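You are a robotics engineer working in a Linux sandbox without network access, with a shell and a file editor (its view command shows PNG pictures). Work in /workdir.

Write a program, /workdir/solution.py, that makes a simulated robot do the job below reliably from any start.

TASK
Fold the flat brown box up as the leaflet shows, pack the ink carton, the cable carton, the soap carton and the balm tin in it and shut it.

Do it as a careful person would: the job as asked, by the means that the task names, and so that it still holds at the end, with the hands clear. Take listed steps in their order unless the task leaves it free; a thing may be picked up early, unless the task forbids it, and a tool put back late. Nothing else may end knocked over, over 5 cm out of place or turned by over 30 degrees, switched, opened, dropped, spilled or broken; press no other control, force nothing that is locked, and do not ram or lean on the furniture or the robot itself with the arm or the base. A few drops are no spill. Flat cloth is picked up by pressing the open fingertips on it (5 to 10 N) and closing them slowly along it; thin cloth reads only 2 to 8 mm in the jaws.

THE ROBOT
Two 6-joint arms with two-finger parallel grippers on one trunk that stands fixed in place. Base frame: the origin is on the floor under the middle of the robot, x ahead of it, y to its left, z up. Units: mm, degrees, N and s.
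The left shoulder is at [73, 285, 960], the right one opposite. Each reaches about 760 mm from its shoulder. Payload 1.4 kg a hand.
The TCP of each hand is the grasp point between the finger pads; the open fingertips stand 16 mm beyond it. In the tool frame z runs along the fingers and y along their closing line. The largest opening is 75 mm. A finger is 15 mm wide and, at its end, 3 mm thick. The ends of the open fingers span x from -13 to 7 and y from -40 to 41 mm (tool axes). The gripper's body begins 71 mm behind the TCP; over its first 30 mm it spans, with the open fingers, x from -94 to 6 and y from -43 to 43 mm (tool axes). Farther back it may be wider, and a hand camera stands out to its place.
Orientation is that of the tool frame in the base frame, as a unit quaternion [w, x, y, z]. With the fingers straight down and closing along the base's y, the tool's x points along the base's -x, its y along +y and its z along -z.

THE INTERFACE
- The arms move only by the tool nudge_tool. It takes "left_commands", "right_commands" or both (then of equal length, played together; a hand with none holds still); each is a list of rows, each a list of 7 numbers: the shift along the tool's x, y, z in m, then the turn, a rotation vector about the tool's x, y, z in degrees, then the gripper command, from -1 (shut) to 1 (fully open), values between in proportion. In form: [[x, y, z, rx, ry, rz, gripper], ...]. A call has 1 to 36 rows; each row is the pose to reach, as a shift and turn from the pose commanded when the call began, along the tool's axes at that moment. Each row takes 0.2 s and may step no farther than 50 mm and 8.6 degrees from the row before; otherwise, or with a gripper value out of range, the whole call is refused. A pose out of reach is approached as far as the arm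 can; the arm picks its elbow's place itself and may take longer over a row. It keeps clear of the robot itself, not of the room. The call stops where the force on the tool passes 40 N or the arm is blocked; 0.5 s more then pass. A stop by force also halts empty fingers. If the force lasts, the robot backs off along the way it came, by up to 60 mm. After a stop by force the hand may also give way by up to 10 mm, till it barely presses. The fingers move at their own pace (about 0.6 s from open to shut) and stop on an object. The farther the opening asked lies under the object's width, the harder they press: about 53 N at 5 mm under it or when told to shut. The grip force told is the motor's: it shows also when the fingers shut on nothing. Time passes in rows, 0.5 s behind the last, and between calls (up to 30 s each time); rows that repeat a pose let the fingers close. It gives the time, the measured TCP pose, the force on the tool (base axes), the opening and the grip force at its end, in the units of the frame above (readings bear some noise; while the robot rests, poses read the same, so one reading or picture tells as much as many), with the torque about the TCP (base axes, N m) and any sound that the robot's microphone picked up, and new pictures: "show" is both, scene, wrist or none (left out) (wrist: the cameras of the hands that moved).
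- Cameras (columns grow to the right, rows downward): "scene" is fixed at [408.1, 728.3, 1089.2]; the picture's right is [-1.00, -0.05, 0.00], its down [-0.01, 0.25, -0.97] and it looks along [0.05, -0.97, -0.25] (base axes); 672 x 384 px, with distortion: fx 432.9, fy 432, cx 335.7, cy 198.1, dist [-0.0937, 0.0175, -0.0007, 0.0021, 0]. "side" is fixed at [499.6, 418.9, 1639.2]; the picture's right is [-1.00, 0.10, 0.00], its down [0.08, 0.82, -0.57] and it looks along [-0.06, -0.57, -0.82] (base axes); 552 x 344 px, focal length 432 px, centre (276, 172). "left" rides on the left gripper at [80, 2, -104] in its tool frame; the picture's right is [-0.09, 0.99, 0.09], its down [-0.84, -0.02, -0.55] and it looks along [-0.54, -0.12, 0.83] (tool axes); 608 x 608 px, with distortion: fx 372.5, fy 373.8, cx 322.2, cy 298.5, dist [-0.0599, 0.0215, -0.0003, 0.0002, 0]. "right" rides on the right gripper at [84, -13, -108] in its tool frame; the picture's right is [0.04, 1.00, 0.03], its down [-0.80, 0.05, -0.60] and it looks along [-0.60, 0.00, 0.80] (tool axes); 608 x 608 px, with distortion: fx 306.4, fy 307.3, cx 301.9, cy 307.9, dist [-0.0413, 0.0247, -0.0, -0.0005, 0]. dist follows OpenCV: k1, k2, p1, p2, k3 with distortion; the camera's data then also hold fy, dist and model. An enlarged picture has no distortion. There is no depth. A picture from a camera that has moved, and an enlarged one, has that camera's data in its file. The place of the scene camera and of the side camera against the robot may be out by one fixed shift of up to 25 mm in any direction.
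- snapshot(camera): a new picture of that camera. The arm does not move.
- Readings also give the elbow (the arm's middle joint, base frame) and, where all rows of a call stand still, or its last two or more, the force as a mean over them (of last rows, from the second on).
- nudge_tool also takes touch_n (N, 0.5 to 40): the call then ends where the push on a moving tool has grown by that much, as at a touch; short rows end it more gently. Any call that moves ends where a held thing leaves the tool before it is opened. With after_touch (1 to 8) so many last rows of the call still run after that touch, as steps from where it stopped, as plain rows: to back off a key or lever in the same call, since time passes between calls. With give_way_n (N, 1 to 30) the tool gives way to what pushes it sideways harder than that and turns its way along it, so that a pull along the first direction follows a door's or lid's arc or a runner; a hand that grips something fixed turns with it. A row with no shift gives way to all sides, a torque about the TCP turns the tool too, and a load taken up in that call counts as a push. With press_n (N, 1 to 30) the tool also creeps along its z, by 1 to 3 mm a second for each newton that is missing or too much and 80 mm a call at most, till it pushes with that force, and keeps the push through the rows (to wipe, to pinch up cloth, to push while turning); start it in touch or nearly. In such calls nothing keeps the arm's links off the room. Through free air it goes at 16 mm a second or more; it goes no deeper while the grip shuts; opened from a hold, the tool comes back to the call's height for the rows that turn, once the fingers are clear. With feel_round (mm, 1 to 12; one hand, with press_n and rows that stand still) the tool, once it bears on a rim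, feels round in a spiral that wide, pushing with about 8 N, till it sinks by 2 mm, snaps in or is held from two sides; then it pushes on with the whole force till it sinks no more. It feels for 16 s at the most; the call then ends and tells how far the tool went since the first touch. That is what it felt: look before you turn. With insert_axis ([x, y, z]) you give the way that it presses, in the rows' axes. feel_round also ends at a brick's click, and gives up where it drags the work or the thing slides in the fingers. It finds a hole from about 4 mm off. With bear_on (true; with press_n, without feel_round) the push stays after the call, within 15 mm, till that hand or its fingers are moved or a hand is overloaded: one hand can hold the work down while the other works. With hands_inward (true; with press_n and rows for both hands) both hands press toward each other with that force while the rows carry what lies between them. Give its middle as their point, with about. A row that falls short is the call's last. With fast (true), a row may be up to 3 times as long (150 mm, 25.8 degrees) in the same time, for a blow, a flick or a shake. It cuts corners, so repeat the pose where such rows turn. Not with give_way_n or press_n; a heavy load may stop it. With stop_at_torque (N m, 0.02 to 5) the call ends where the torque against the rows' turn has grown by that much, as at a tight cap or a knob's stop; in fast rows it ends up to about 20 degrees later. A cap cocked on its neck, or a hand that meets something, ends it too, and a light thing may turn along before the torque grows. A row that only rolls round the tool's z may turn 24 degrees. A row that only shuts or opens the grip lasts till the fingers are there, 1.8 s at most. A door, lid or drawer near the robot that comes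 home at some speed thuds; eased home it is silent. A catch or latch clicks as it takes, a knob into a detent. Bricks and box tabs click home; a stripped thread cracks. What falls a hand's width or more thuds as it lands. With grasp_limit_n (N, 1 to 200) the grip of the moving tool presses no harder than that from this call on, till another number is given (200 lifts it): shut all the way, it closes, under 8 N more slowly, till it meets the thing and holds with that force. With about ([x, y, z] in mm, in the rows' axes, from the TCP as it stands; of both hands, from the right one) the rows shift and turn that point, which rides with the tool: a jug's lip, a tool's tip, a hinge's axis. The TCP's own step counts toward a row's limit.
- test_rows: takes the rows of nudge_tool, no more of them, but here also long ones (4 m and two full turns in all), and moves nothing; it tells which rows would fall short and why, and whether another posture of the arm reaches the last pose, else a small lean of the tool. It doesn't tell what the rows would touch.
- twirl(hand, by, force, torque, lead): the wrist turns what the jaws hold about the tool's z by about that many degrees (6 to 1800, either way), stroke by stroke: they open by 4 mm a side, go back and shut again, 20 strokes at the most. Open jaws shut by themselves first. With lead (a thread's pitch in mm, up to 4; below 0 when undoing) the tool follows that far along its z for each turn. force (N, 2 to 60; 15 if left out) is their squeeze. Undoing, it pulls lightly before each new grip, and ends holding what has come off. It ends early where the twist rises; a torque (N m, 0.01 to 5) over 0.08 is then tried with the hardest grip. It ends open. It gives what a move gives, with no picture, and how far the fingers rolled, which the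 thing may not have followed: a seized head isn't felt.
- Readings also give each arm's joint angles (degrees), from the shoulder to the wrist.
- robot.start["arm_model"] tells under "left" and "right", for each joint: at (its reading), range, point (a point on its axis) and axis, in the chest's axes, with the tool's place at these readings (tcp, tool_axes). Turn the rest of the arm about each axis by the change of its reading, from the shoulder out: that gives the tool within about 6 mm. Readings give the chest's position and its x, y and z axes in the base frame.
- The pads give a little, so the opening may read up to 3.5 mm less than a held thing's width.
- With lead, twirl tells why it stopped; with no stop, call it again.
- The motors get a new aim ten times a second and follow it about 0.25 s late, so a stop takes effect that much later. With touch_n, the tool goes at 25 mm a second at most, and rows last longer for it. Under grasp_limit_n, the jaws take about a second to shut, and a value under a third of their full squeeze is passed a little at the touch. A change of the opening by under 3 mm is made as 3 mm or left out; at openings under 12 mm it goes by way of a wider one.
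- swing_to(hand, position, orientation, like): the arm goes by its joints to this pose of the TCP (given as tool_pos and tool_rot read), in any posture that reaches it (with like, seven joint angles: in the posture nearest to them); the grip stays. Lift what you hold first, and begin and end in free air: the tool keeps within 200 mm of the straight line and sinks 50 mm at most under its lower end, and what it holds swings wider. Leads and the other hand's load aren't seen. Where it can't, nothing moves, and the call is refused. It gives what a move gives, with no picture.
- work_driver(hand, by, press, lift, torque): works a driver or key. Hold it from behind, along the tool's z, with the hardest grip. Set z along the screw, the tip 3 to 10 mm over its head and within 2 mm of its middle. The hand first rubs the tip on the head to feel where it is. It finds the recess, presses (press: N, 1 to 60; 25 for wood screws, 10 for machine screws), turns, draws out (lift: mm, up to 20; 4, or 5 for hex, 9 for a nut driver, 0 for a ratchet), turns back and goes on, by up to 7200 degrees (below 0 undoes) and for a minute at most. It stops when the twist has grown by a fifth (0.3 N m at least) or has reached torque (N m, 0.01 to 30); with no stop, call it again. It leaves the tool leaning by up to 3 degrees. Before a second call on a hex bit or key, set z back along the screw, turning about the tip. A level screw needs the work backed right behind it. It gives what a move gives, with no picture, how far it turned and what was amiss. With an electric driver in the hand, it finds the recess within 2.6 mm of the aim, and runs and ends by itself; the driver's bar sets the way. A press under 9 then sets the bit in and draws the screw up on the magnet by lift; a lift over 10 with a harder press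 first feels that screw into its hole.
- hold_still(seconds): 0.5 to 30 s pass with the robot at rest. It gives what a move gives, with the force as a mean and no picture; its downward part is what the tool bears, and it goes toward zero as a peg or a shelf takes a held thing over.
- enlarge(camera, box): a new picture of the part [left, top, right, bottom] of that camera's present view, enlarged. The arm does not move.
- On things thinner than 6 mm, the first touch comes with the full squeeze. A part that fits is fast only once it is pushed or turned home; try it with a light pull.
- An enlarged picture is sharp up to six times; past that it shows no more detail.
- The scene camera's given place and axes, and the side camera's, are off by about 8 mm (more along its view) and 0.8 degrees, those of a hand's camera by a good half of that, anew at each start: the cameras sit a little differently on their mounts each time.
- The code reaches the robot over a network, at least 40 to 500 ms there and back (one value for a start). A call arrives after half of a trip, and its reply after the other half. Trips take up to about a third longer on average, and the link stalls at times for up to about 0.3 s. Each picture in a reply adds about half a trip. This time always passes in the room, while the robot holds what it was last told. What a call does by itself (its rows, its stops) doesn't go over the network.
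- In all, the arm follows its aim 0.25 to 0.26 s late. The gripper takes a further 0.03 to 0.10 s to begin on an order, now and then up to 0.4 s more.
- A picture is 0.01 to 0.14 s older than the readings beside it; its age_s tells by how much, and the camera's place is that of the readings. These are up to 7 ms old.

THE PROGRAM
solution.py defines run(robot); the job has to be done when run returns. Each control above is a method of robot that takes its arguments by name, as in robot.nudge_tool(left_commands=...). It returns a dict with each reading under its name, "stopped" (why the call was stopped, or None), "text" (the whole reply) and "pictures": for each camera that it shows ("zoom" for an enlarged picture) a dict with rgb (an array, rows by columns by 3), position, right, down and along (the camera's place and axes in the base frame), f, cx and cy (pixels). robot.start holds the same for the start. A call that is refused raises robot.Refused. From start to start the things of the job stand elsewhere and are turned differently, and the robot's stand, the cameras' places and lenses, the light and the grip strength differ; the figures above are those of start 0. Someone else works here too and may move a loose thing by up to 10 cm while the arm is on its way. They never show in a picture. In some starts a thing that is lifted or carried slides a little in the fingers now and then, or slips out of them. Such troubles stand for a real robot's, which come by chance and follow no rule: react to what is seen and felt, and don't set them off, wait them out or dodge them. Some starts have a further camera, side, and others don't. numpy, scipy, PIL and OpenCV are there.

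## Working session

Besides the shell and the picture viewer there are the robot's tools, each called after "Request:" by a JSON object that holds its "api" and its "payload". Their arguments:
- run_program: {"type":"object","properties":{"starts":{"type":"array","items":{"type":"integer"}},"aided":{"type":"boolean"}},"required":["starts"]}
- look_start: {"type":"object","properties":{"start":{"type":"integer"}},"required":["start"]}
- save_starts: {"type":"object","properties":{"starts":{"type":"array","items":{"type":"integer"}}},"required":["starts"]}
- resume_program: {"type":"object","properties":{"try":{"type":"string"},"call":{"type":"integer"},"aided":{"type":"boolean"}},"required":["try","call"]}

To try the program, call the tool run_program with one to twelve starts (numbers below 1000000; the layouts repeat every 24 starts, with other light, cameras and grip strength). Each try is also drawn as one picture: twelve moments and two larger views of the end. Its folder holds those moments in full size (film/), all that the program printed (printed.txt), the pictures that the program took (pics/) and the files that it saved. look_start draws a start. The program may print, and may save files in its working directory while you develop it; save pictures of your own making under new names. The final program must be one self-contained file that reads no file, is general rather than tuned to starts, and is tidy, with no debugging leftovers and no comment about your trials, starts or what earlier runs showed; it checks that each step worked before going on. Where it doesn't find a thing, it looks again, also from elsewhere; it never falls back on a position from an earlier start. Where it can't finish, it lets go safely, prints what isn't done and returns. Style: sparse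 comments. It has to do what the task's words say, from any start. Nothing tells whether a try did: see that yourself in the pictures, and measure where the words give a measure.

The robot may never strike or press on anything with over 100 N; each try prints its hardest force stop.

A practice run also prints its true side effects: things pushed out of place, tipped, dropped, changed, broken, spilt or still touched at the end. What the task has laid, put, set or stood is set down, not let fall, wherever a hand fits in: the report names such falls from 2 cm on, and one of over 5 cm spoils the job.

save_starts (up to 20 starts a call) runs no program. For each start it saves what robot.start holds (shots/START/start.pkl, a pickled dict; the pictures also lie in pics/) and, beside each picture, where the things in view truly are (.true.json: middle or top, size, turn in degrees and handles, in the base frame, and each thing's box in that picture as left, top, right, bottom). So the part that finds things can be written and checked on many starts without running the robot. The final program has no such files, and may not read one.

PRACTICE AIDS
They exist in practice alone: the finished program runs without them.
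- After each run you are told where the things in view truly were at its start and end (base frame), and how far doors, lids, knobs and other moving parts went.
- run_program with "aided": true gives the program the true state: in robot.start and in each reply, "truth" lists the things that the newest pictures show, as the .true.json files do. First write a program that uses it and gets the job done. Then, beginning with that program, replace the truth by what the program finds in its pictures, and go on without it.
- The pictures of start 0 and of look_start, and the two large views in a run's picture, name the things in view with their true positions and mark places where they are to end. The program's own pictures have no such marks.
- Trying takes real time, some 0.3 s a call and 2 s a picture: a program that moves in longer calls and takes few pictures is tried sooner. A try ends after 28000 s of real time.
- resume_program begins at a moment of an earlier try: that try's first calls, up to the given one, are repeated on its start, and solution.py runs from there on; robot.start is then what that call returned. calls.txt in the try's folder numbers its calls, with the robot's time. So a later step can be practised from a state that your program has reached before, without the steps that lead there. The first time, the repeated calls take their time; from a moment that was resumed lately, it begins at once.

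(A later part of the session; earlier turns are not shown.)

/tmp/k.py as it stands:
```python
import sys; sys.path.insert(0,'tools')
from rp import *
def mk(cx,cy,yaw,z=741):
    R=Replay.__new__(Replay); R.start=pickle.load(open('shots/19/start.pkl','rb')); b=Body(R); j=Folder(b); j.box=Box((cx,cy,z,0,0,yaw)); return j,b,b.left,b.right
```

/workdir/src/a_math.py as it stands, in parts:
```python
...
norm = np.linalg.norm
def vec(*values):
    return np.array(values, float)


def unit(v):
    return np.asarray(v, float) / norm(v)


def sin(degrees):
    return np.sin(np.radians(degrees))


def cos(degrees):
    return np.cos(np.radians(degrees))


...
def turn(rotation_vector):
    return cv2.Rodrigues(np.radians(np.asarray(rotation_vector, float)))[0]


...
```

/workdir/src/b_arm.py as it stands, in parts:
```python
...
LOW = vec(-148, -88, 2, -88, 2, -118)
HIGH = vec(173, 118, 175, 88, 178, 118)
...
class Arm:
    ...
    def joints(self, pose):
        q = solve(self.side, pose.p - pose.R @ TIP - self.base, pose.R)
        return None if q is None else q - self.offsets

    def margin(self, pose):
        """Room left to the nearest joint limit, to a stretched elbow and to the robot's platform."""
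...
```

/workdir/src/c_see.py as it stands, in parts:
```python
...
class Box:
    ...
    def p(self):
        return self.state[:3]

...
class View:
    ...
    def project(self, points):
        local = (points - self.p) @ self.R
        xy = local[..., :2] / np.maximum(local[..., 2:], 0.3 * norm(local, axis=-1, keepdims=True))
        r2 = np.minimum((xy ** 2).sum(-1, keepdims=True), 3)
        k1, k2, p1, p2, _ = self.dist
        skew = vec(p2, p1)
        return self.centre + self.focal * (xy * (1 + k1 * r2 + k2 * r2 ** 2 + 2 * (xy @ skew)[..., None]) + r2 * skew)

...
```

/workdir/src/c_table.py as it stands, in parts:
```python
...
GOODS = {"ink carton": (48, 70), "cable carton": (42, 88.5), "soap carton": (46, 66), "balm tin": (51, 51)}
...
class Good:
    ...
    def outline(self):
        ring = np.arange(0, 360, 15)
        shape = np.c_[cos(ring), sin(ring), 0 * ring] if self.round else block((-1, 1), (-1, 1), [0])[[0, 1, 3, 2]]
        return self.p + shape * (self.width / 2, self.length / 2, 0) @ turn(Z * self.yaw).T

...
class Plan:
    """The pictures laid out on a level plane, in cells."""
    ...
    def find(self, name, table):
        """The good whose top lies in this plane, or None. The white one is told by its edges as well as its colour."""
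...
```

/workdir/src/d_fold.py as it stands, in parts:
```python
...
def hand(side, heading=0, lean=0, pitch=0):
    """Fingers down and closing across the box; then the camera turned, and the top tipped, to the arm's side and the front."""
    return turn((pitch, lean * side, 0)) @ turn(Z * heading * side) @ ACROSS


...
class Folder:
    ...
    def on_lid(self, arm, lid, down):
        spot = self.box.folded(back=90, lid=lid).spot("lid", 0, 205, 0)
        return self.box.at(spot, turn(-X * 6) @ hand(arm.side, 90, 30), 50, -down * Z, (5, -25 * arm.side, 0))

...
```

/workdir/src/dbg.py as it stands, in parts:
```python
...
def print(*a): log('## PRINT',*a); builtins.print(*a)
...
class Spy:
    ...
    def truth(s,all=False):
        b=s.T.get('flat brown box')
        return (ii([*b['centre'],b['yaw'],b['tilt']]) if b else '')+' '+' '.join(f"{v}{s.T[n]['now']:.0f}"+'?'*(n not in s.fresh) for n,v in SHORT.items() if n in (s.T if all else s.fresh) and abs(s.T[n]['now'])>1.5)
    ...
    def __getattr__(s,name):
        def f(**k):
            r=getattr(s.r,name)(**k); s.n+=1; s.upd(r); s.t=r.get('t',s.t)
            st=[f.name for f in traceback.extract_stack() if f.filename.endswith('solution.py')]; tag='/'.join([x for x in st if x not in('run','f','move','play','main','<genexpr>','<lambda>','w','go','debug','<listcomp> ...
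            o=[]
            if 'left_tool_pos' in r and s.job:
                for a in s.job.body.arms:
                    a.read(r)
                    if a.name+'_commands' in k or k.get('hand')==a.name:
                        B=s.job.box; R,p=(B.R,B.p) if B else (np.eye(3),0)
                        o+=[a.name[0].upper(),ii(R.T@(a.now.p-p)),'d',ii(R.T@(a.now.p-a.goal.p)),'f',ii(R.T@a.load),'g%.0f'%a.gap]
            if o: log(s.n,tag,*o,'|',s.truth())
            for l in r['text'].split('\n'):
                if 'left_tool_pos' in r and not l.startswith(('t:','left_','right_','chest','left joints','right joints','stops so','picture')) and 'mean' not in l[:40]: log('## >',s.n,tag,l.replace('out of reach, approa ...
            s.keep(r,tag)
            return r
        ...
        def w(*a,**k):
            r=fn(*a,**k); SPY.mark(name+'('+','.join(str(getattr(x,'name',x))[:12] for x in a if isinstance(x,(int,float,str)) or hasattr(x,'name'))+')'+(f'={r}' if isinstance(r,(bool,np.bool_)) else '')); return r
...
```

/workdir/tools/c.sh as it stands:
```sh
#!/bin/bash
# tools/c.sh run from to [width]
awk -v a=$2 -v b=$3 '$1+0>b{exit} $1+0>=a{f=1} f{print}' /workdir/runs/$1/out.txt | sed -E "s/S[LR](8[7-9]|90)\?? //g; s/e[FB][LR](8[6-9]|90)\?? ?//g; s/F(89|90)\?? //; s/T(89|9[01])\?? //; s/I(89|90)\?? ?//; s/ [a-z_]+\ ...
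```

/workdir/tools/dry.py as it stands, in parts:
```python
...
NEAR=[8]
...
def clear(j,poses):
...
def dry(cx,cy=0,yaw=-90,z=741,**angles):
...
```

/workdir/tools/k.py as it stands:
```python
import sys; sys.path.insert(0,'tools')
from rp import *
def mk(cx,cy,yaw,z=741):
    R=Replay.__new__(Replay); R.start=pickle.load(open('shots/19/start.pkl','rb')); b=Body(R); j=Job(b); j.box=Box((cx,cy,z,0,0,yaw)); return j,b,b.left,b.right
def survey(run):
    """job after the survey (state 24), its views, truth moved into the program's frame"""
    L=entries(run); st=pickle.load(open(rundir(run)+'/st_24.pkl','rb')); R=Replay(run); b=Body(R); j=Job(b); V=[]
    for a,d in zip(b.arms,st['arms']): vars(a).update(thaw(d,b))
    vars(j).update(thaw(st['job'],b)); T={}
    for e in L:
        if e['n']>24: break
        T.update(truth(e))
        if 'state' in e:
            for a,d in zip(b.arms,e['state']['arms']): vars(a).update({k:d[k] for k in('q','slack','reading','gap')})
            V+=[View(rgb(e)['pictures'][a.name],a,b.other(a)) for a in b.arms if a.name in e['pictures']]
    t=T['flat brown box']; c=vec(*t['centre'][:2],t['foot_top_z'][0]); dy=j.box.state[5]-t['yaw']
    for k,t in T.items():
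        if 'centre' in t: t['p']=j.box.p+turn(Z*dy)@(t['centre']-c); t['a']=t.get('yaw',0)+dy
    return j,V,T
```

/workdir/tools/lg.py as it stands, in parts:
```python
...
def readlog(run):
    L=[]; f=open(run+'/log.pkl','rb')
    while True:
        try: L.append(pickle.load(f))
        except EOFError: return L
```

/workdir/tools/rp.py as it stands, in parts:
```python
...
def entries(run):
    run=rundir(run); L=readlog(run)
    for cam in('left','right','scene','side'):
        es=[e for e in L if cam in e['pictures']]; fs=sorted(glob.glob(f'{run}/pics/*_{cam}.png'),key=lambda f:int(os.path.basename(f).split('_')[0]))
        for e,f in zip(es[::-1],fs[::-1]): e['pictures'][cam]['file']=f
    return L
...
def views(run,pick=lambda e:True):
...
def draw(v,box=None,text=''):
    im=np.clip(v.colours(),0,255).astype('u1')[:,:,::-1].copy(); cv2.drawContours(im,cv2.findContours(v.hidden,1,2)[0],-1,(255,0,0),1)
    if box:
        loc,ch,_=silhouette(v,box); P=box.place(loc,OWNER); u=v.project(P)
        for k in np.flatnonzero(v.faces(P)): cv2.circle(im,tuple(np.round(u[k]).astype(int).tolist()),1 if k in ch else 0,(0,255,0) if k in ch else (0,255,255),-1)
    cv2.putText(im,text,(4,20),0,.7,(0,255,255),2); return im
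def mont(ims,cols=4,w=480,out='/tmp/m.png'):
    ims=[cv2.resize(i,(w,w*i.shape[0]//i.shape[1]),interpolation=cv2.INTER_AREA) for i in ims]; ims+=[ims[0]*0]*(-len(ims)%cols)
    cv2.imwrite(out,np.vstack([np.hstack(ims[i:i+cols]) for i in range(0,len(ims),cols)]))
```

```bash
cd /workdir && cat > /tmp/w.py <<'E'
import sys; sys.path.insert(0,'/workdir/tools')
from dry import *
NEAR[0]=12
for cx,cy in((370,-10),(370,20),(350,5),(390,5)):
  j,b,l,r=dry(cx,cy,S=90,e=90,F=90,T=90,I=90,B=68,L=22)
  for lean in(45,35,25):
    def ow(arm,angle,gap=2,back=0):
        s=arm.side; return j.box.on_lid((s*(92+27*cos(angle)),-27*sin(angle),72),turn(-Z*s*angle)@hand(s,90,lean),gap,point=back*Z)
    o=[]
    for arm in(l,r):
      for a in(4,112,122,130,140):
        P=ow(arm,a); q=arm.joints(P); w=np.minimum(q-LOW,HIGH-q); j.box['wing',arm.side]=a; oa=4 if arm is l else 70; j.box['wing',-arm.side]=oa
        d,near=clear(j,[P,ow(r,oa)] if arm is l else [ow(l,oa),P])
        o.append(f"{arm.name[0]}{a}:{arm.margin(P):.0f}J{w.argmin()+1} g{d[0]:.0f} "+' '.join(f'{k[1:]}={v:.0f}' for k,v in near.items() if 'w' not in k[3:] and k[0]==arm.name[0].upper()))
    print(cx,cy,lean,' | '.join(o))
E
python /tmp/w.py
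```

```text
370 -10 45 l4:38J5 g115  | l112:42J5 g62 f:L=12 f:fl=4 | l122:36J5 g47 f:L=9 f:fl=0 | l130:32J4 g27 f:L=6 f:fl=0 b:fl=7 | l140:19J4 g5 f:L=2 f:fl=0 b:fl=0 | r4:39J5 g82  | r112:44J5 g16 f:L=12 f:fl=4 | r122:39J5 g0 f:L=9 f:fl=0 | r130:35J6 g2 f:L=6 f:fl=0 b:fl=7 | r140:24J6 g0 f:L=2 f:fl=0 b:fl=0
370 -10 35 l4:36J4 g85 f:L=6 f:fl=9 | l112:38J4 g61 f:L=3 f:fl=0 b:fl=9 | l122:34J4 g56 f:L=0 f:fl=0 b:fl=3 | l130:30J4 g41 f:L=0 f:fl=0 b:fl=0 | l140:22J4 g25 f:L=0 f:fl=0 b:fl=0 | r4:36J4 g65 f:L=6 f:fl=9 | r112:40J4 g13 f:L=3 f:fl=0 b:fl=9 | r122:36J4 g0 f:L=0 f:fl=0 b:fl=3 | r130:33J4 g0 f:L=0 f:fl=0 b:fl=0 | r140:26J4 g0 f:L=0 f:fl=0 b:fl=0
370 -10 25 l4:32J4 g77 f:L=0 f:fl=0 | l112:34J4 g63 f:L=0 f:fl=0 b:fl=0 | l122:31J4 g62 f:L=0 f:fl=0 b:fl=0 | l130:29J4 g53 f:L=0 f:fl=0 b:fl=0 | l140:22J4 g42 f:L=0 f:fl=0 b:fl=0 | r4:33J4 g62 f:L=0 f:fl=0 | r112:36J4 g11 f:L=0 f:fl=0 b:fl=0 | r122:33J4 g2 f:L=0 f:fl=0 b:fl=0 | r130:31J4 g0 f:L=0 f:fl=0 b:fl=0 | r140:26J4 g0 f:L=0 f:fl=0 b:fl=0
370 20 45 l4:39J5 g115  | l112:45J5 g61 f:L=12 f:fl=4 | l122:40J5 g54 f:L=9 f:fl=0 | l130:36J6 g33 f:L=6 f:fl=0 b:fl=7 | l140:25J6 g11 f:L=2 f:fl=0 b:fl=0 | r4:38J5 g82  | r112:40J5 g20 f:L=12 f:fl=4 | r122:35J5 g3 f:L=9 f:fl=0 | r130:30J4 g0 f:L=6 f:fl=0 b:fl=7 | r140:17J4 g0 f:L=2 f:fl=0 b:fl=0
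370 20 35 l4:36J4 g85 f:L=6 f:fl=9 | l112:41J4 g61 f:L=3 f:fl=0 b:fl=9 | l122:37J4 g61 f:L=0 f:fl=0 b:fl=3 | l130:34J4 g47 f:L=0 f:fl=0 b:fl=0 | l140:27J4 g31 f:L=0 f:fl=0 b:fl=0 | r4:35J4 g65 f:L=6 f:fl=9 | r112:37J4 g17 f:L=3 f:fl=0 b:fl=9 | r122:33J4 g3 f:L=0 f:fl=0 b:fl=3 | r130:29J4 g0 f:L=0 f:fl=0 b:fl=0 | r140:20J4 g3 f:L=0 f:fl=0 b:fl=0
370 20 25 l4:33J4 g77 f:L=0 f:fl=0 | l112:37J4 g60 f:L=0 f:fl=0 b:fl=0 | l122:34J4 g62 f:L=0 f:fl=0 b:fl=0 | l130:32J4 g57 f:L=0 f:fl=0 b:fl=0 | l140:27J4 g46 f:L=0 f:fl=0 b:fl=0 | r4:32J4 g63 f:L=0 f:fl=0 | r112:33J4 g16 f:L=0 f:fl=0 b:fl=0 | r122:30J4 g7 f:L=0 f:fl=0 b:fl=0 | r130:27J4 g0 f:L=0 f:fl=0 b:fl=0 | r140:21J4 g0 f:L=0 f:fl=0 b:fl=0
350 5 45 l4:42J5 g115  | l112:45J5 g62 f:L=12 f:fl=4 | l122:40J5 g46 f:L=9 f:fl=0 | l130:35J6 g26 f:L=6 f:fl=0 b:fl=7 | l140:20J6 g4 f:L=2 f:fl=0 b:fl=0 | r4:42J5 g82  | r112:44J5 g15 f:L=12 f:fl=4 | r122:39J5 g0 f:L=9 f:fl=0 | r130:33J6 g0 f:L=6 f:fl=0 b:fl=7 | r140:19J6 g0 f:L=2 f:fl=0 b:fl=0
350 5 35 l4:39J4 g87 f:L=6 f:fl=9 | l112:42J4 g61 f:L=3 f:fl=0 b:fl=9 | l122:38J4 g56 f:L=0 f:fl=0 b:fl=3 | l130:35J4 g41 f:L=0 f:fl=0 b:fl=0 | l140:26J4 g25 f:L=0 f:fl=0 b:fl=0 | r4:39J4 g68 f:L=6 f:fl=9 | r112:41J4 g12 f:L=3 f:fl=0 b:fl=9 | r122:37J4 g0 f:L=0 f:fl=0 b:fl=3 | r130:33J4 g0 f:L=0 f:fl=0 b:fl=0 | r140:24J4 g1 f:L=0 f:fl=0 b:fl=0
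350 5 25 l4:36J4 g77 f:L=0 f:fl=0 | l112:38J4 g62 f:L=0 f:fl=0 b:fl=0 | l122:35J4 g61 f:L=0 f:fl=0 b:fl=0 | l130:33J4 g53 f:L=0 f:fl=0 b:fl=0 | l140:26J4 g42 f:L=0 f:fl=0 b:fl=0 | r4:36J4 g62 f:L=0 f:fl=0 | r112:37J4 g11 f:L=0 f:fl=0 b:fl=0 | r122:34J4 g1 f:L=0 f:fl=0 b:fl=0 | r130:32J4 g0 f:L=0 f:fl=0 b:fl=0 | r140:25J4 g0 f:L=0 f:fl=0 b:fl=0
390 5 45 l4:35J5 g115  | l112:41J5 g61 f:L=12 f:fl=4 | l122:36J5 g55 f:L=9 f:fl=0 | l130:32J4 g34 f:L=6 f:fl=0 b:fl=7 | l140:22J4 g11 f:L=2 f:fl=0 b:fl=0 | r4:35J5 g82  | r112:40J5 g21 f:L=12 f:fl=4 | r122:35J5 g4 f:L=9 f:fl=0 | r130:30J4 g2 f:L=6 f:fl=0 b:fl=7 | r140:20J4 g0 f:L=2 f:fl=0 b:fl=0
390 5 35 l4:33J4 g84 f:L=6 f:fl=9 | l112:37J4 g61 f:L=3 f:fl=0 b:fl=9 | l122:33J4 g61 f:L=0 f:fl=0 b:fl=3 | l130:30J4 g47 f:L=0 f:fl=0 b:fl=0 | l140:23J4 g31 f:L=0 f:fl=0 b:fl=0 | r4:32J4 g62 f:L=6 f:fl=9 | r112:36J4 g18 f:L=3 f:fl=0 b:fl=9 | r122:32J4 g4 f:L=0 f:fl=0 b:fl=3 | r130:28J4 g0 f:L=0 f:fl=0 b:fl=0 | r140:21J4 g2 f:L=0 f:fl=0 b:fl=0
390 5 25 l4:29J4 g77 f:L=0 f:fl=0 | l112:33J4 g60 f:L=0 f:fl=0 b:fl=0 | l122:30J4 g61 f:L=0 f:fl=0 b:fl=0 | l130:27J4 g58 f:L=0 f:fl=0 b:fl=0 | l140:23J4 g47 f:L=0 f:fl=0 b:fl=0 | r4:29J4 g66 f:L=0 f:fl=0 | r112:32J4 g17 f:L=0 f:fl=0 b:fl=0 | r122:29J4 g7 f:L=0 f:fl=0 b:fl=0 | r130:26J4 g0 f:L=0 f:fl=0 b:fl=0 | r140:21J4 g0 f:L=0 f:fl=0 b:fl=0
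```

```bash
cd /workdir && cat > /tmp/ff.py <<'E'
import sys; sys.path.insert(0,'tools')
from k import *
for run in sorted(glob.glob('runs/064_start*'))+['runs/062_start12']:
    L=readlog(run); T={}; o=[]
    for e in L:
        T.update(truth(e))
        if e['tag'] in('fold_wings/hem','close_lid/fold_flap','close_lid/lower_lid') and e['left_finger_gap']>8 and e['left_finger_gap']<30 and len(o)<9:
            o.append(f"{e['left_finger_gap']:.1f}/{e['left_finger_force']:.1f}N w{T['left lid wing']['now']:.0f} {T['flat brown box']['yaw']:.0f}")
    print(run[5:],' | '.join(o))
E
python /tmp/ff.py; tools/c.sh 064_start6 40 141 170 | grep -v -E 'look_from|travel' | head -70
```

```text
064_start1 17.2/1.5N w151 -90 | 11.2/2.5N w162 -90 | 11.2/2.5N w162 -90 | 11.2/2.3N w162 -90 | 11.9/1.9N w160 -91 | 12.0/2.6N w160 -90 | 12.0/2.7N w160 -90 | 12.1/2.9N w160 -90 | 12.1/2.8N w161 -90
064_start10 17.0/1.8N w149 -89 | 12.4/1.3N w158 -89 | 12.4/1.9N w157 -89 | 12.4/2.2N w158 -89 | 12.4/2.9N w157 -90 | 12.4/2.8N w157 -90 | 12.4/3.3N w157 -90 | 12.7/3.6N w158 -90 | 12.7/3.1N w157 -89
064_start11 17.6/2.2N w152 -90 | 11.9/3.1N w161 -89 | 11.8/2.0N w161 -89 | 11.7/1.7N w162 -90 | 11.8/2.5N w161 -89 | 11.9/2.4N w161 -89 | 11.9/2.3N w161 -89 | 11.9/2.9N w162 -89 | 12.0/2.8N w162 -89
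064_start12 17.1/1.6N w154 -91 | 11.8/2.1N w163 -91 | 11.8/1.8N w163 -91 | 11.5/1.5N w164 -91 | 11.8/2.4N w163 -91 | 11.8/2.6N w163 -91 | 11.8/2.8N w163 -90 | 11.8/3.0N w164 -90 | 11.8/2.5N w164 -90
064_start13 19.0/0.0N w60 -79 | 13.0/0.0N w60 -80 | 13.0/0.1N w60 -80 | 13.0/0.1N w60 -82 | 13.0/0.0N w60 -83 | 13.0/0.1N w60 -83 | 13.0/0.1N w60 -83 | 13.0/0.0N w60 -82 | 12.8/0.0N w40 -82
064_start14 19.4/2.0N w156 -98 | 11.6/1.5N w168 -97 | 11.6/1.6N w167 -97 | 11.6/1.3N w165 -94 | 11.9/2.2N w162 -91 | 11.9/2.1N w162 -91 | 11.9/2.9N w162 -90 | 11.9/2.9N w163 -90 | 11.9/3.6N w164 -90
064_start17 19.0/0.1N w60 -79 | 12.9/0.0N w60 -79 | 12.9/0.1N w60 -79 | 12.9/0.0N w60 -84 | 12.9/0.1N w60 -83 | 12.9/0.0N w60 -83 | 12.9/0.0N w60 -83 | 12.9/0.1N w60 -82 | 12.9/0.1N w59 -80
064_start4 17.0/1.7N w154 -89 | 11.3/1.7N w164 -88 | 11.3/1.6N w164 -88 | 11.1/1.3N w164 -89 | 12.7/1.6N w161 -90 | 12.7/2.1N w161 -90 | 12.7/2.1N w161 -90 | 12.7/2.2N w162 -90 | 12.7/2.0N w162 -89
064_start6 
064_start9 16.7/1.5N w153 -90 | 12.2/1.8N w161 -90 | 12.2/2.1N w161 -90 | 11.9/2.0N w161 -90 | 12.2/1.9N w161 -90 | 12.2/2.4N w161 -90 | 12.2/2.3N w160 -90 | 12.2/3.1N w161 -90 | 12.2/2.6N w161 -90
062_start12 16.7/1.1N w28 -93 | 13.9/0.4N w22 -93 | 12.1/0.8N w22 -93 | 12.1/0.5N w24 -95 | 12.1/0.2N w19 -91 | 12.1/0.2N w19 -91 | 12.1/1.0N w18 -91 | 12.4/1.8N w18 -90 | 12.4/2.1N w18 -90
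41 rise R 283,-30,172 d 2,0,0 f 0,0,0 g75 | 452,73,733,-99,0 
43 reach R 161,190,82 d 0,1,0 f 0,-1,2 g75 | 452,73,733,-99,0 
## 44 95s shift(soap carton) | 452,73,733,-99,0 
## good soap carton 636,-133,728 err 4,-1,0,-1 tilt 0  inbox 173,218,7
45 rise R 176,163,172 d 1,0,0 f 0,-1,1 g75 | 452,73,733,-99,0 
47 reach R 156,257,39 d -1,2,1 f -2,3,-6 g22 | 452,73,733,-99,0 
48 pull R 208,147,9 d 1,2,1 f 0,-1,-5 g22 | 452,73,733,-99,0 
49 pull R 208,147,37 d 0,0,-2 f 0,-1,1 g22 | 452,73,733,-99,0 
50 rise R 208,147,170 d 0,-1,-2 f 0,-1,2 g22 | 452,73,733,-99,0 
## 56 119s search(soap carton) | 452,73,733,-99,0 
## 56 119s pull(soap carton) | 452,73,733,-99,0 
## 56 119s shift(soap carton) | 452,73,733,-99,0 
## good soap carton 522,-165,728 err 1,-1,0,0 tilt 0  inbox 221,113,7
58 reach L 186,80,70 d -1,1,0 f 0,0,0 g73 | 452,73,733,-99,0 
60 shift L 233,129,40 d 0,1,2 f 1,1,-2 g73 | 452,73,733,-99,0 
## 61 130s shift(soap carton) | 452,73,733,-99,0 
## good soap carton 531,-180,728 err 10,-16,0,1 tilt 0  inbox 221,113,7
62 rise L 215,105,170 d -1,1,-2 f 0,0,1 g73 | 452,73,733,-99,0 
64 reach R 211,117,79 d -1,3,0 f 0,0,0 g73 | 452,73,733,-99,0 
## 65 141s shift(soap carton) | 452,73,733,-99,0 
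## good soap carton 523,-164,728 err 2,0,0,0 tilt 0  inbox 221,113,7
66 rise R 227,88,172 d 1,0,1 f 0,0,-1 g73 | 452,73,733,-99,0 
68 reach L 186,80,70 d 0,0,0 f 0,0,0 g73 | 452,73,733,-99,0 
70 rise L 186,78,170 d 0,-1,-2 f -1,-1,2 g73 | 452,73,733,-99,0 
## 76 161s search(soap carton) | 452,73,733,-99,0 
## 76 161s shift(soap carton) | 452,73,733,-99,0 
## good soap carton 522,-164,728 err 1,-1,0,1 tilt 0  inbox 221,113,7
78 reach L 186,79,69 d 0,0,0 f -1,-2,3 g75 | 452,73,733,-99,0 
80 shift L 223,118,39 d -1,1,1 f -1,-1,2 g75 | 452,73,733,-99,0 
82 shift L 221,113,15 d -4,-5,5 f 5,7,-12 g62 | 452,73,733,-99,0 
83 grip L 223,110,13 d -1,-8,3 f 3,7,-10 g44 | 452,73,733,-99,0 
84 carry L -414,-109,39 d 2,-1,-3 f 5,-7,12 g44 | 452,73,733,-99,0 
85 carry L -411,-111,12 d 5,-2,2 f -14,17,-31 g44 | 452,73,733,-99,0 
## > 85 carry stopped in row 5 (left hand): the force on the tool passed its limit at 42 N (the readings are from after the stop); the commanded
86 hop L 223,112,15 d -1,-5,5 f 3,5,-7 g44 | 452,73,733,-99,0 
87 shift L 224,117,17 d 0,-1,7 f 3,4,-6 g63 | 452,73,733,-99,0 
88 shift L 224,116,37 d 0,-1,-3 f 1,1,-1 g63 | 452,73,733,-99,0 
89 rise L 208,93,172 d 1,0,0 f 2,3,-4 g63 | 452,73,733,-99,0 
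90 anchor L 207,91,171 d 0,-2,-1 f 1,2,-3 g63 | 452,73,733,-99,0 
91 anchor R 435,-103,202 d 0,0,0 f 0,0,0 g39 | 452,73,733,-99,0 
## 97 209s search(soap carton) | 452,73,733,-99,0 
## 97 209s shift(soap carton) | 452,73,733,-99,0 
## good soap carton 517,-170,728 err 1,-1,0,0 tilt 0  inbox 227,109,7
99 reach L 192,74,69 d 0,-1,0 f 0,0,1 g73 | 452,73,733,-99,0 
101 shift L 238,125,39 d -1,0,1 f -2,-3,4 g73 | 452,73,733,-99,0 
## 102 221s shift(soap carton) | 452,73,733,-99,0 
## good soap carton 526,-185,728 err 10,-16,0,1 tilt 0  inbox 227,109,7
103 rise L 221,102,172 d 0,1,0 f 1,2,-2 g73 | 452,73,733,-99,0 
105 reach R 217,112,80 d -1,2,1 f 0,0,-3 g73 | 452,73,733,-99,0 
## 106 231s shift(soap carton) | 452,73,733,-99,0 
## good soap carton 518,-168,728 err 2,0,0,0 tilt 0  inbox 227,109,7
107 rise R 232,85,172 d 1,1,1 f 0,1,-6 g73 | 452,73,733,-99,0 
109 reach L 190,78,69 d 0,1,0 f 0,0,0 g73 | 452,73,733,-99,0 
111 shift L 239,125,39 d 0,2,2 f 3,4,-6 g73 | 452,73,733,-99,0 
## 112 244s shift(soap carton) | 452,73,733,-99,0 
## good soap carton 526,-185,728 err 10,-17,0,1 tilt 0  inbox 227,109,7
113 rise L 219,98,171 d -3,-2,-1 f -1,-2,3 g73 | 452,73,733,-99,0 
115 reach R 218,112,80 d -1,1,0 f 0,0,-1 g73 | 452,73,733,-99,0 
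## 116 256s shift(soap carton) | 452,73,733,-99,0 
## good soap carton 519,-169,728 err 3,-1,0,0 tilt 0  inbox 227,109,7
117 rise R 233,83,172 d 1,0,0 f 0,0,0 g73 | 452,73,733,-99,0 
119 reach L 191,77,68 d -1,0,-1 f -1,-2,3 g73 | 452,73,733,-99,0 
121 shift L 241,126,40 d 0,2,2 f 4,5,-8 g73 | 452,73,733,-99,0 
## 122 268s shift(soap carton) | 452,73,733,-99,0 
## good soap carton 525,-184,728 err 9,-16,0,1 tilt 0  inbox 227,109,7
123 rise L 223,102,172 d -1,2,0 f 2,3,-5 g73 | 452,73,733,-99,0 
125 reach R 217,112,80 d -1,2,1 f 0,0,-1 g73 | 452,73,733,-99,0 
## 126 279s shift(soap carton) | 452,73,733,-99,0 
## good soap carton 519,-168,728 err 3,0,0,0 tilt 0  inbox 227,109,7
127 rise R 233,82,172 d 1,-1,0 f 0,0,0 g73 | 452,73,733,-99,0 
```

```bash
cd /workdir && cat > /tmp/q.py <<'E'
import sys; sys.path.insert(0,'tools')
from k import *
run='064_start6'
for e in entries(run):
    if e['n'] in (58,60,68,77,78,80,82,83,84,85,86,89,90,99) : print(e['n'],e['tag'],np.delete(e['left_joint angles'],2),e['left_tool_pos'],e['left_wrist_force'],[l for l in e['text'].split('\n') if not l.startswith(('t:','left_','right_','chest','left joints','right joints'))])
ims=[]
for e,j,v in views(run,lambda e:e['n'] in(44,59,61,65,69,79,81,102)):
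    im=draw(v,None,str(e['n'])); g=j.goods['soap carton']; new=Plan([v],g.p[2]+18,(g.p[0]-120,g.p[0]+120),(g.p[1]-120,g.p[1]+120)).find(g.name,j.table)
    for x,c in((g,(0,255,0)),(new,(0,0,255))):
        if x: cv2.polylines(im,[v.project(x.outline()+18*Z).astype(np.int32)],True,c,2)
    ims.append(im)
mont(ims,4,400)
E
python /tmp/q.py
```

```text
58 shift/reach [ 45.3  53.7  72.8  10.5  84.4 -30.5] [488.4, -124.0, 815.8] [-0.9, 0.4, 3.5] []
60 shift/shift [ 46.3  78.5  30.7  27.6  85.5 -29. ] [526.4, -176.8, 786.0] [-9.4, 11.0, 1.5] []
68 shift/reach [ 45.3  53.9  72.5  10.6  84.4 -30.4] [488.2, -124.9, 815.7] [0.0, 0.3, 3.1] []
77 reach/travel [ 45.5  46.7  61.3  29.   84.8 -29.9] [486.0, -123.7, 919.5] [-8.2, 9.7, -1.5] []
78 shift/reach [ 45.5  53.7  73.2   9.9  84.9 -30. ] [487.2, -124.8, 815.0] [-0.3, -0.1, 2.9] []
80 shift/shift [ 46.1  71.2  45.7  19.8  85.2 -29.6] [518.4, -166.0, 785.7] [-9.8, 12.2, 1.4] []
82 shift/shift [ 46.3  73.9  45.   19.5  85.2 -29.1] [513.7, -163.4, 761.5] [-1.1, 3.3, 20.3] []
83 pinch/grip [ 46.2  74.1  45.   19.6  84.1 -28.4] [511.1, -165.0, 759.1] [-0.9, 0.4, 17.8] []
84 shift/carry [-30.7  24.1 137.6 -24.   81.2 -34.5] [402.3, 502.0, 783.1] [-3.3, -2.8, 2.3] []
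85 shift/carry [-31.1  30.2 138.  -29.6  79.8 -34.4] [400.1, 499.6, 755.0] [-3.4, -0.4, 7.6] ['stops so far: 1, the hardest at 42 N', 'stopped in row 5 (left hand): the force on the tool passed its limit at 42 N (the readings are from after the stop); the commanded pose is now the measured one']
86 shift/hop [ 46.6  73.9  45.2  19.   85.5 -29.3] [512.9, -165.6, 760.9] [-10.4, 10.5, 14.8] ['stops so far: 1, the hardest at 42 N']
89 look_from/rise [ 46.4  54.3  47.5  35.3  85.4 -29.9] [495.5, -145.8, 920.1] [10.2, -9.0, 1.1] ['stops so far: 1, the hardest at 42 N']
90 travel/anchor [ 46.3  54.   48.1  35.5  85.4 -29.9] [494.9, -142.9, 919.1] [4.1, -3.7, -1.7] ['stops so far: 1, the hardest at 42 N']
99 shift/reach [ 46.   53.8  72.7  10.7  84.1 -30.7] [482.0, -129.4, 814.9] [-3.2, 3.3, 2.6] ['stops so far: 1, the hardest at 42 N']
```

View /tmp/m.png

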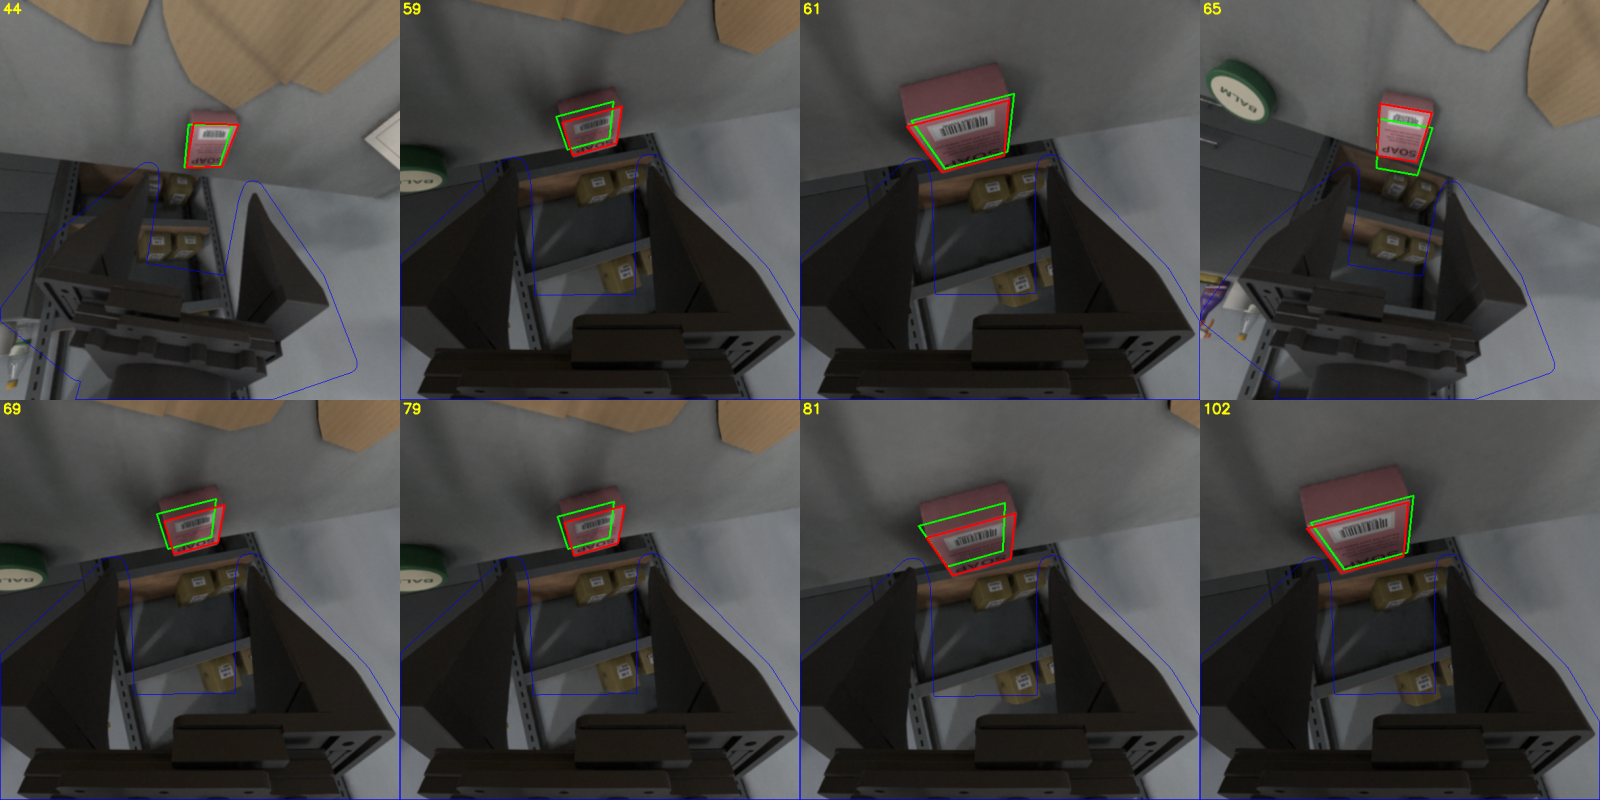

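```bash
cd /workdir && cat > /tmp/q.py <<'E'
import sys; sys.path.insert(0,'tools')
from k import *
rows=[]
for run in sorted(glob.glob('runs/06[124]_start*')):
    run=run[5:]; last=None
    for e,j,v in views(run,lambda e:e['tag'].startswith('shift/')):
        a=v.arm; P=a.now; r=norm(P.p[:2]-(60,-300*a.side)); T=truth(e)
        if r<440 or P.p[2]-j.box.p[2]>48: continue
        c=[(norm(vec(*t['centre'][:2])-P.p[:2]),n) for n,t in T.items() if n in GOODS]
        if not c or min(c)[0]>40: continue
        n=min(c)[1]; t=T[n]; B=None
        p=vec(*t['centre'][:2],t['foot_top_z'][0])+j.e0[:3]; p=j.box.p+turn(Z*j.e0[3])@(p-j.box.p)
        new=Plan([v],p[2]+18,(p[0]-120,p[0]+120),(p[1]-120,p[1]+120)).find(n,j.table)
        if not new: continue
        out=unit(np.r_[P.p[:2]-(60,-300*a.side),0]); d=new.p-p; ray=unit(new.p+18*Z-v.p); h=unit(ray*(1,1,0))
        rows.append((round(r),run,a.name[0],n[:4],'h%.0f'%(t['foot_top_z'][1]-t['foot_top_z'][0]),'out %.0f side %.0f'%(d@out,d@np.cross(Z,out)),'along look %.0f'%(d@h),'ray %.0f'%np.degrees(np.arccos(-ray[2])),'scale %.2f/%.2f'%(new.scale,max(t['size'][:2])/GOODS[n][1])))
for x in sorted(rows): print(*x)
E
python /tmp/q.py
```

```text
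441 064_start14 l balm h18 out 10 side 1 along look 10 ray 51 scale 1.03/0.98
441 064_start14 l soap h19 out -1 side 2 along look -1 ray 51 scale 0.92/0.92
447 062_start19 r cabl h16 out -1 side 1 along look -2 ray 50 scale 0.89/0.93
451 061_start3 l balm h18 out 1 side 1 along look 1 ray 47 scale 1.01/1.02
451 062_start18 l cabl h16 out -2 side 2 along look -2 ray 50 scale 1.04/1.07
456 064_start17 r ink  h18 out 3 side -0 along look 3 ray 47 scale 1.04/1.09
465 064_start4 r balm h18 out 0 side -2 along look 1 ray 31 scale 1.00/1.00
467 061_start0 l cabl h16 out 1 side 3 along look -3 ray 46 scale 0.90/0.94
474 061_start0 l balm h18 out 4 side -1 along look 4 ray 46 scale 1.01/1.02
480 061_start0 r balm h18 out 5 side -2 along look 5 ray 48 scale 1.06/1.02
482 061_start1 r soap h20 out 2 side -1 along look 1 ray 50 scale 0.95/0.95
482 064_start1 r soap h20 out 2 side -1 along look 2 ray 50 scale 0.96/0.95
487 064_start11 l ink  h17 out 3 side 2 along look -2 ray 47 scale 0.89/0.93
492 061_start3 l cabl h22 out -0 side 2 along look -0 ray 47 scale 0.99/0.96
494 061_start6 r soap h19 out 3 side 0 along look -0 ray 51 scale 0.92/0.92
500 062_start15 r balm h20 out 5 side -2 along look 5 ray 49 scale 1.00/0.94
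513 064_start11 r soap h17 out 2 side 0 along look 2 ray 47 scale 1.01/1.03
514 061_start2 l cabl h18 out 1 side 2 along look 0 ray 52 scale 1.04/1.05
520 064_start9 l ink  h18 out 3 side 1 along look 3 ray 52 scale 0.92/0.94
523 062_start12 l cabl h18 out 6 side 0 along look 6 ray 49 scale 0.96/0.96
523 064_start12 l cabl h18 out 8 side 0 along look 8 ray 50 scale 0.96/0.96
524 062_start14 l balm h18 out 11 side 1 along look 11 ray 51 scale 1.03/0.98
525 061_start3 l soap h18 out 6 side -1 along look 1 ray 47 scale 1.03/1.03
526 061_start10 l balm h18 out 10 side 2 along look 10 ray 51 scale 1.03/0.98
527 062_start10 l balm h18 out 11 side 1 along look 11 ray 50 scale 1.03/0.98
527 064_start10 l balm h18 out 11 side 1 along look 11 ray 51 scale 1.04/0.98
532 062_start16 r balm h18 out 0 side -4 along look 0 ray 51 scale 1.00/0.98
543 062_start13 l cabl h18 out -0 side -51 along look -47 ray 35 scale 0.95/0.94
543 062_start13 l cabl h18 out -0 side -52 along look -48 ray 36 scale 0.94/0.94
543 062_start13 l cabl h18 out -0 side -52 along look -48 ray 36 scale 0.95/0.94
543 062_start13 l cabl h18 out 0 side -52 along look -48 ray 36 scale 0.95/0.94
544 062_start13 l cabl h18 out -0 side -51 along look -48 ray 36 scale 0.94/0.94
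544 062_start13 l cabl h18 out 0 side -53 along look -49 ray 36 scale 0.94/0.94
545 062_start13 l cabl h18 out -0 side -51 along look -48 ray 36 scale 0.95/0.94
545 062_start13 l cabl h18 out 0 side -52 along look -48 ray 36 scale 0.95/0.94
545 062_start13 l cabl h18 out 0 side -52 along look -48 ray 36 scale 0.95/0.94
546 062_start13 l cabl h18 out -0 side -51 along look -48 ray 36 scale 0.95/0.94
549 062_start16 l cabl h18 out -9 side -6 along look -11 ray 46 scale 0.92/1.04
577 061_start3 l balm h18 out 8 side 2 along look 7 ray 57 scale 1.04/1.02
577 064_start14 l ink  h17 out 2 side -4 along look -3 ray 49 scale 1.00/1.06
582 061_start10 r soap h22 out 2 side -11 along look 11 ray 49 scale 1.00/1.00
582 064_start10 r soap h22 out 0 side 2 along look -2 ray 47 scale 1.00/1.00
583 062_start10 r soap h22 out 0 side 2 along look -2 ray 46 scale 1.00/1.00
583 064_start17 r ink  h18 out 3 side -1 along look 3 ray 57 scale 1.04/1.09
587 062_start17 r ink  h18 out -1 side -1 along look -0 ray 66 scale 1.00/1.09
588 061_start1 r balm h25 out 7 side 0 along look 7 ray 59 scale 1.04/1.08
589 064_start1 r balm h25 out 8 side -0 along look 8 ray 59 scale 1.07/1.08
597 062_start18 r balm h18 out 4 side -0 along look 4 ray 60 scale 1.06/1.08
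597 064_start14 l soap h19 out 11 side 3 along look 11 ray 60 scale 1.00/0.92
598 062_start14 l soap h19 out 11 side 4 along look 12 ray 60 scale 1.00/0.92
605 064_start11 l ink  h17 out 7 side 7 along look 9 ray 35 scale 0.91/0.93
608 064_start10 l ink  h18 out 2 side 3 along look 0 ray 59 scale 0.96/0.99
659 064_start6 l soap h19 out 17 side -2 along look 16 ray 67 scale 1.01/0.92
673 064_start6 l soap h19 out 19 side -3 along look 18 ray 65 scale 1.02/0.92
673 064_start6 l soap h19 out 19 side -3 along look 18 ray 65 scale 1.02/0.92
674 064_start6 l soap h19 out 19 side -3 along look 18 ray 65 scale 1.02/0.92
675 064_start6 l soap h19 out 19 side -3 along look 18 ray 65 scale 1.02/0.92
676 064_start6 l soap h19 out 19 side -3 along look 18 ray 64 scale 1.02/0.92
```

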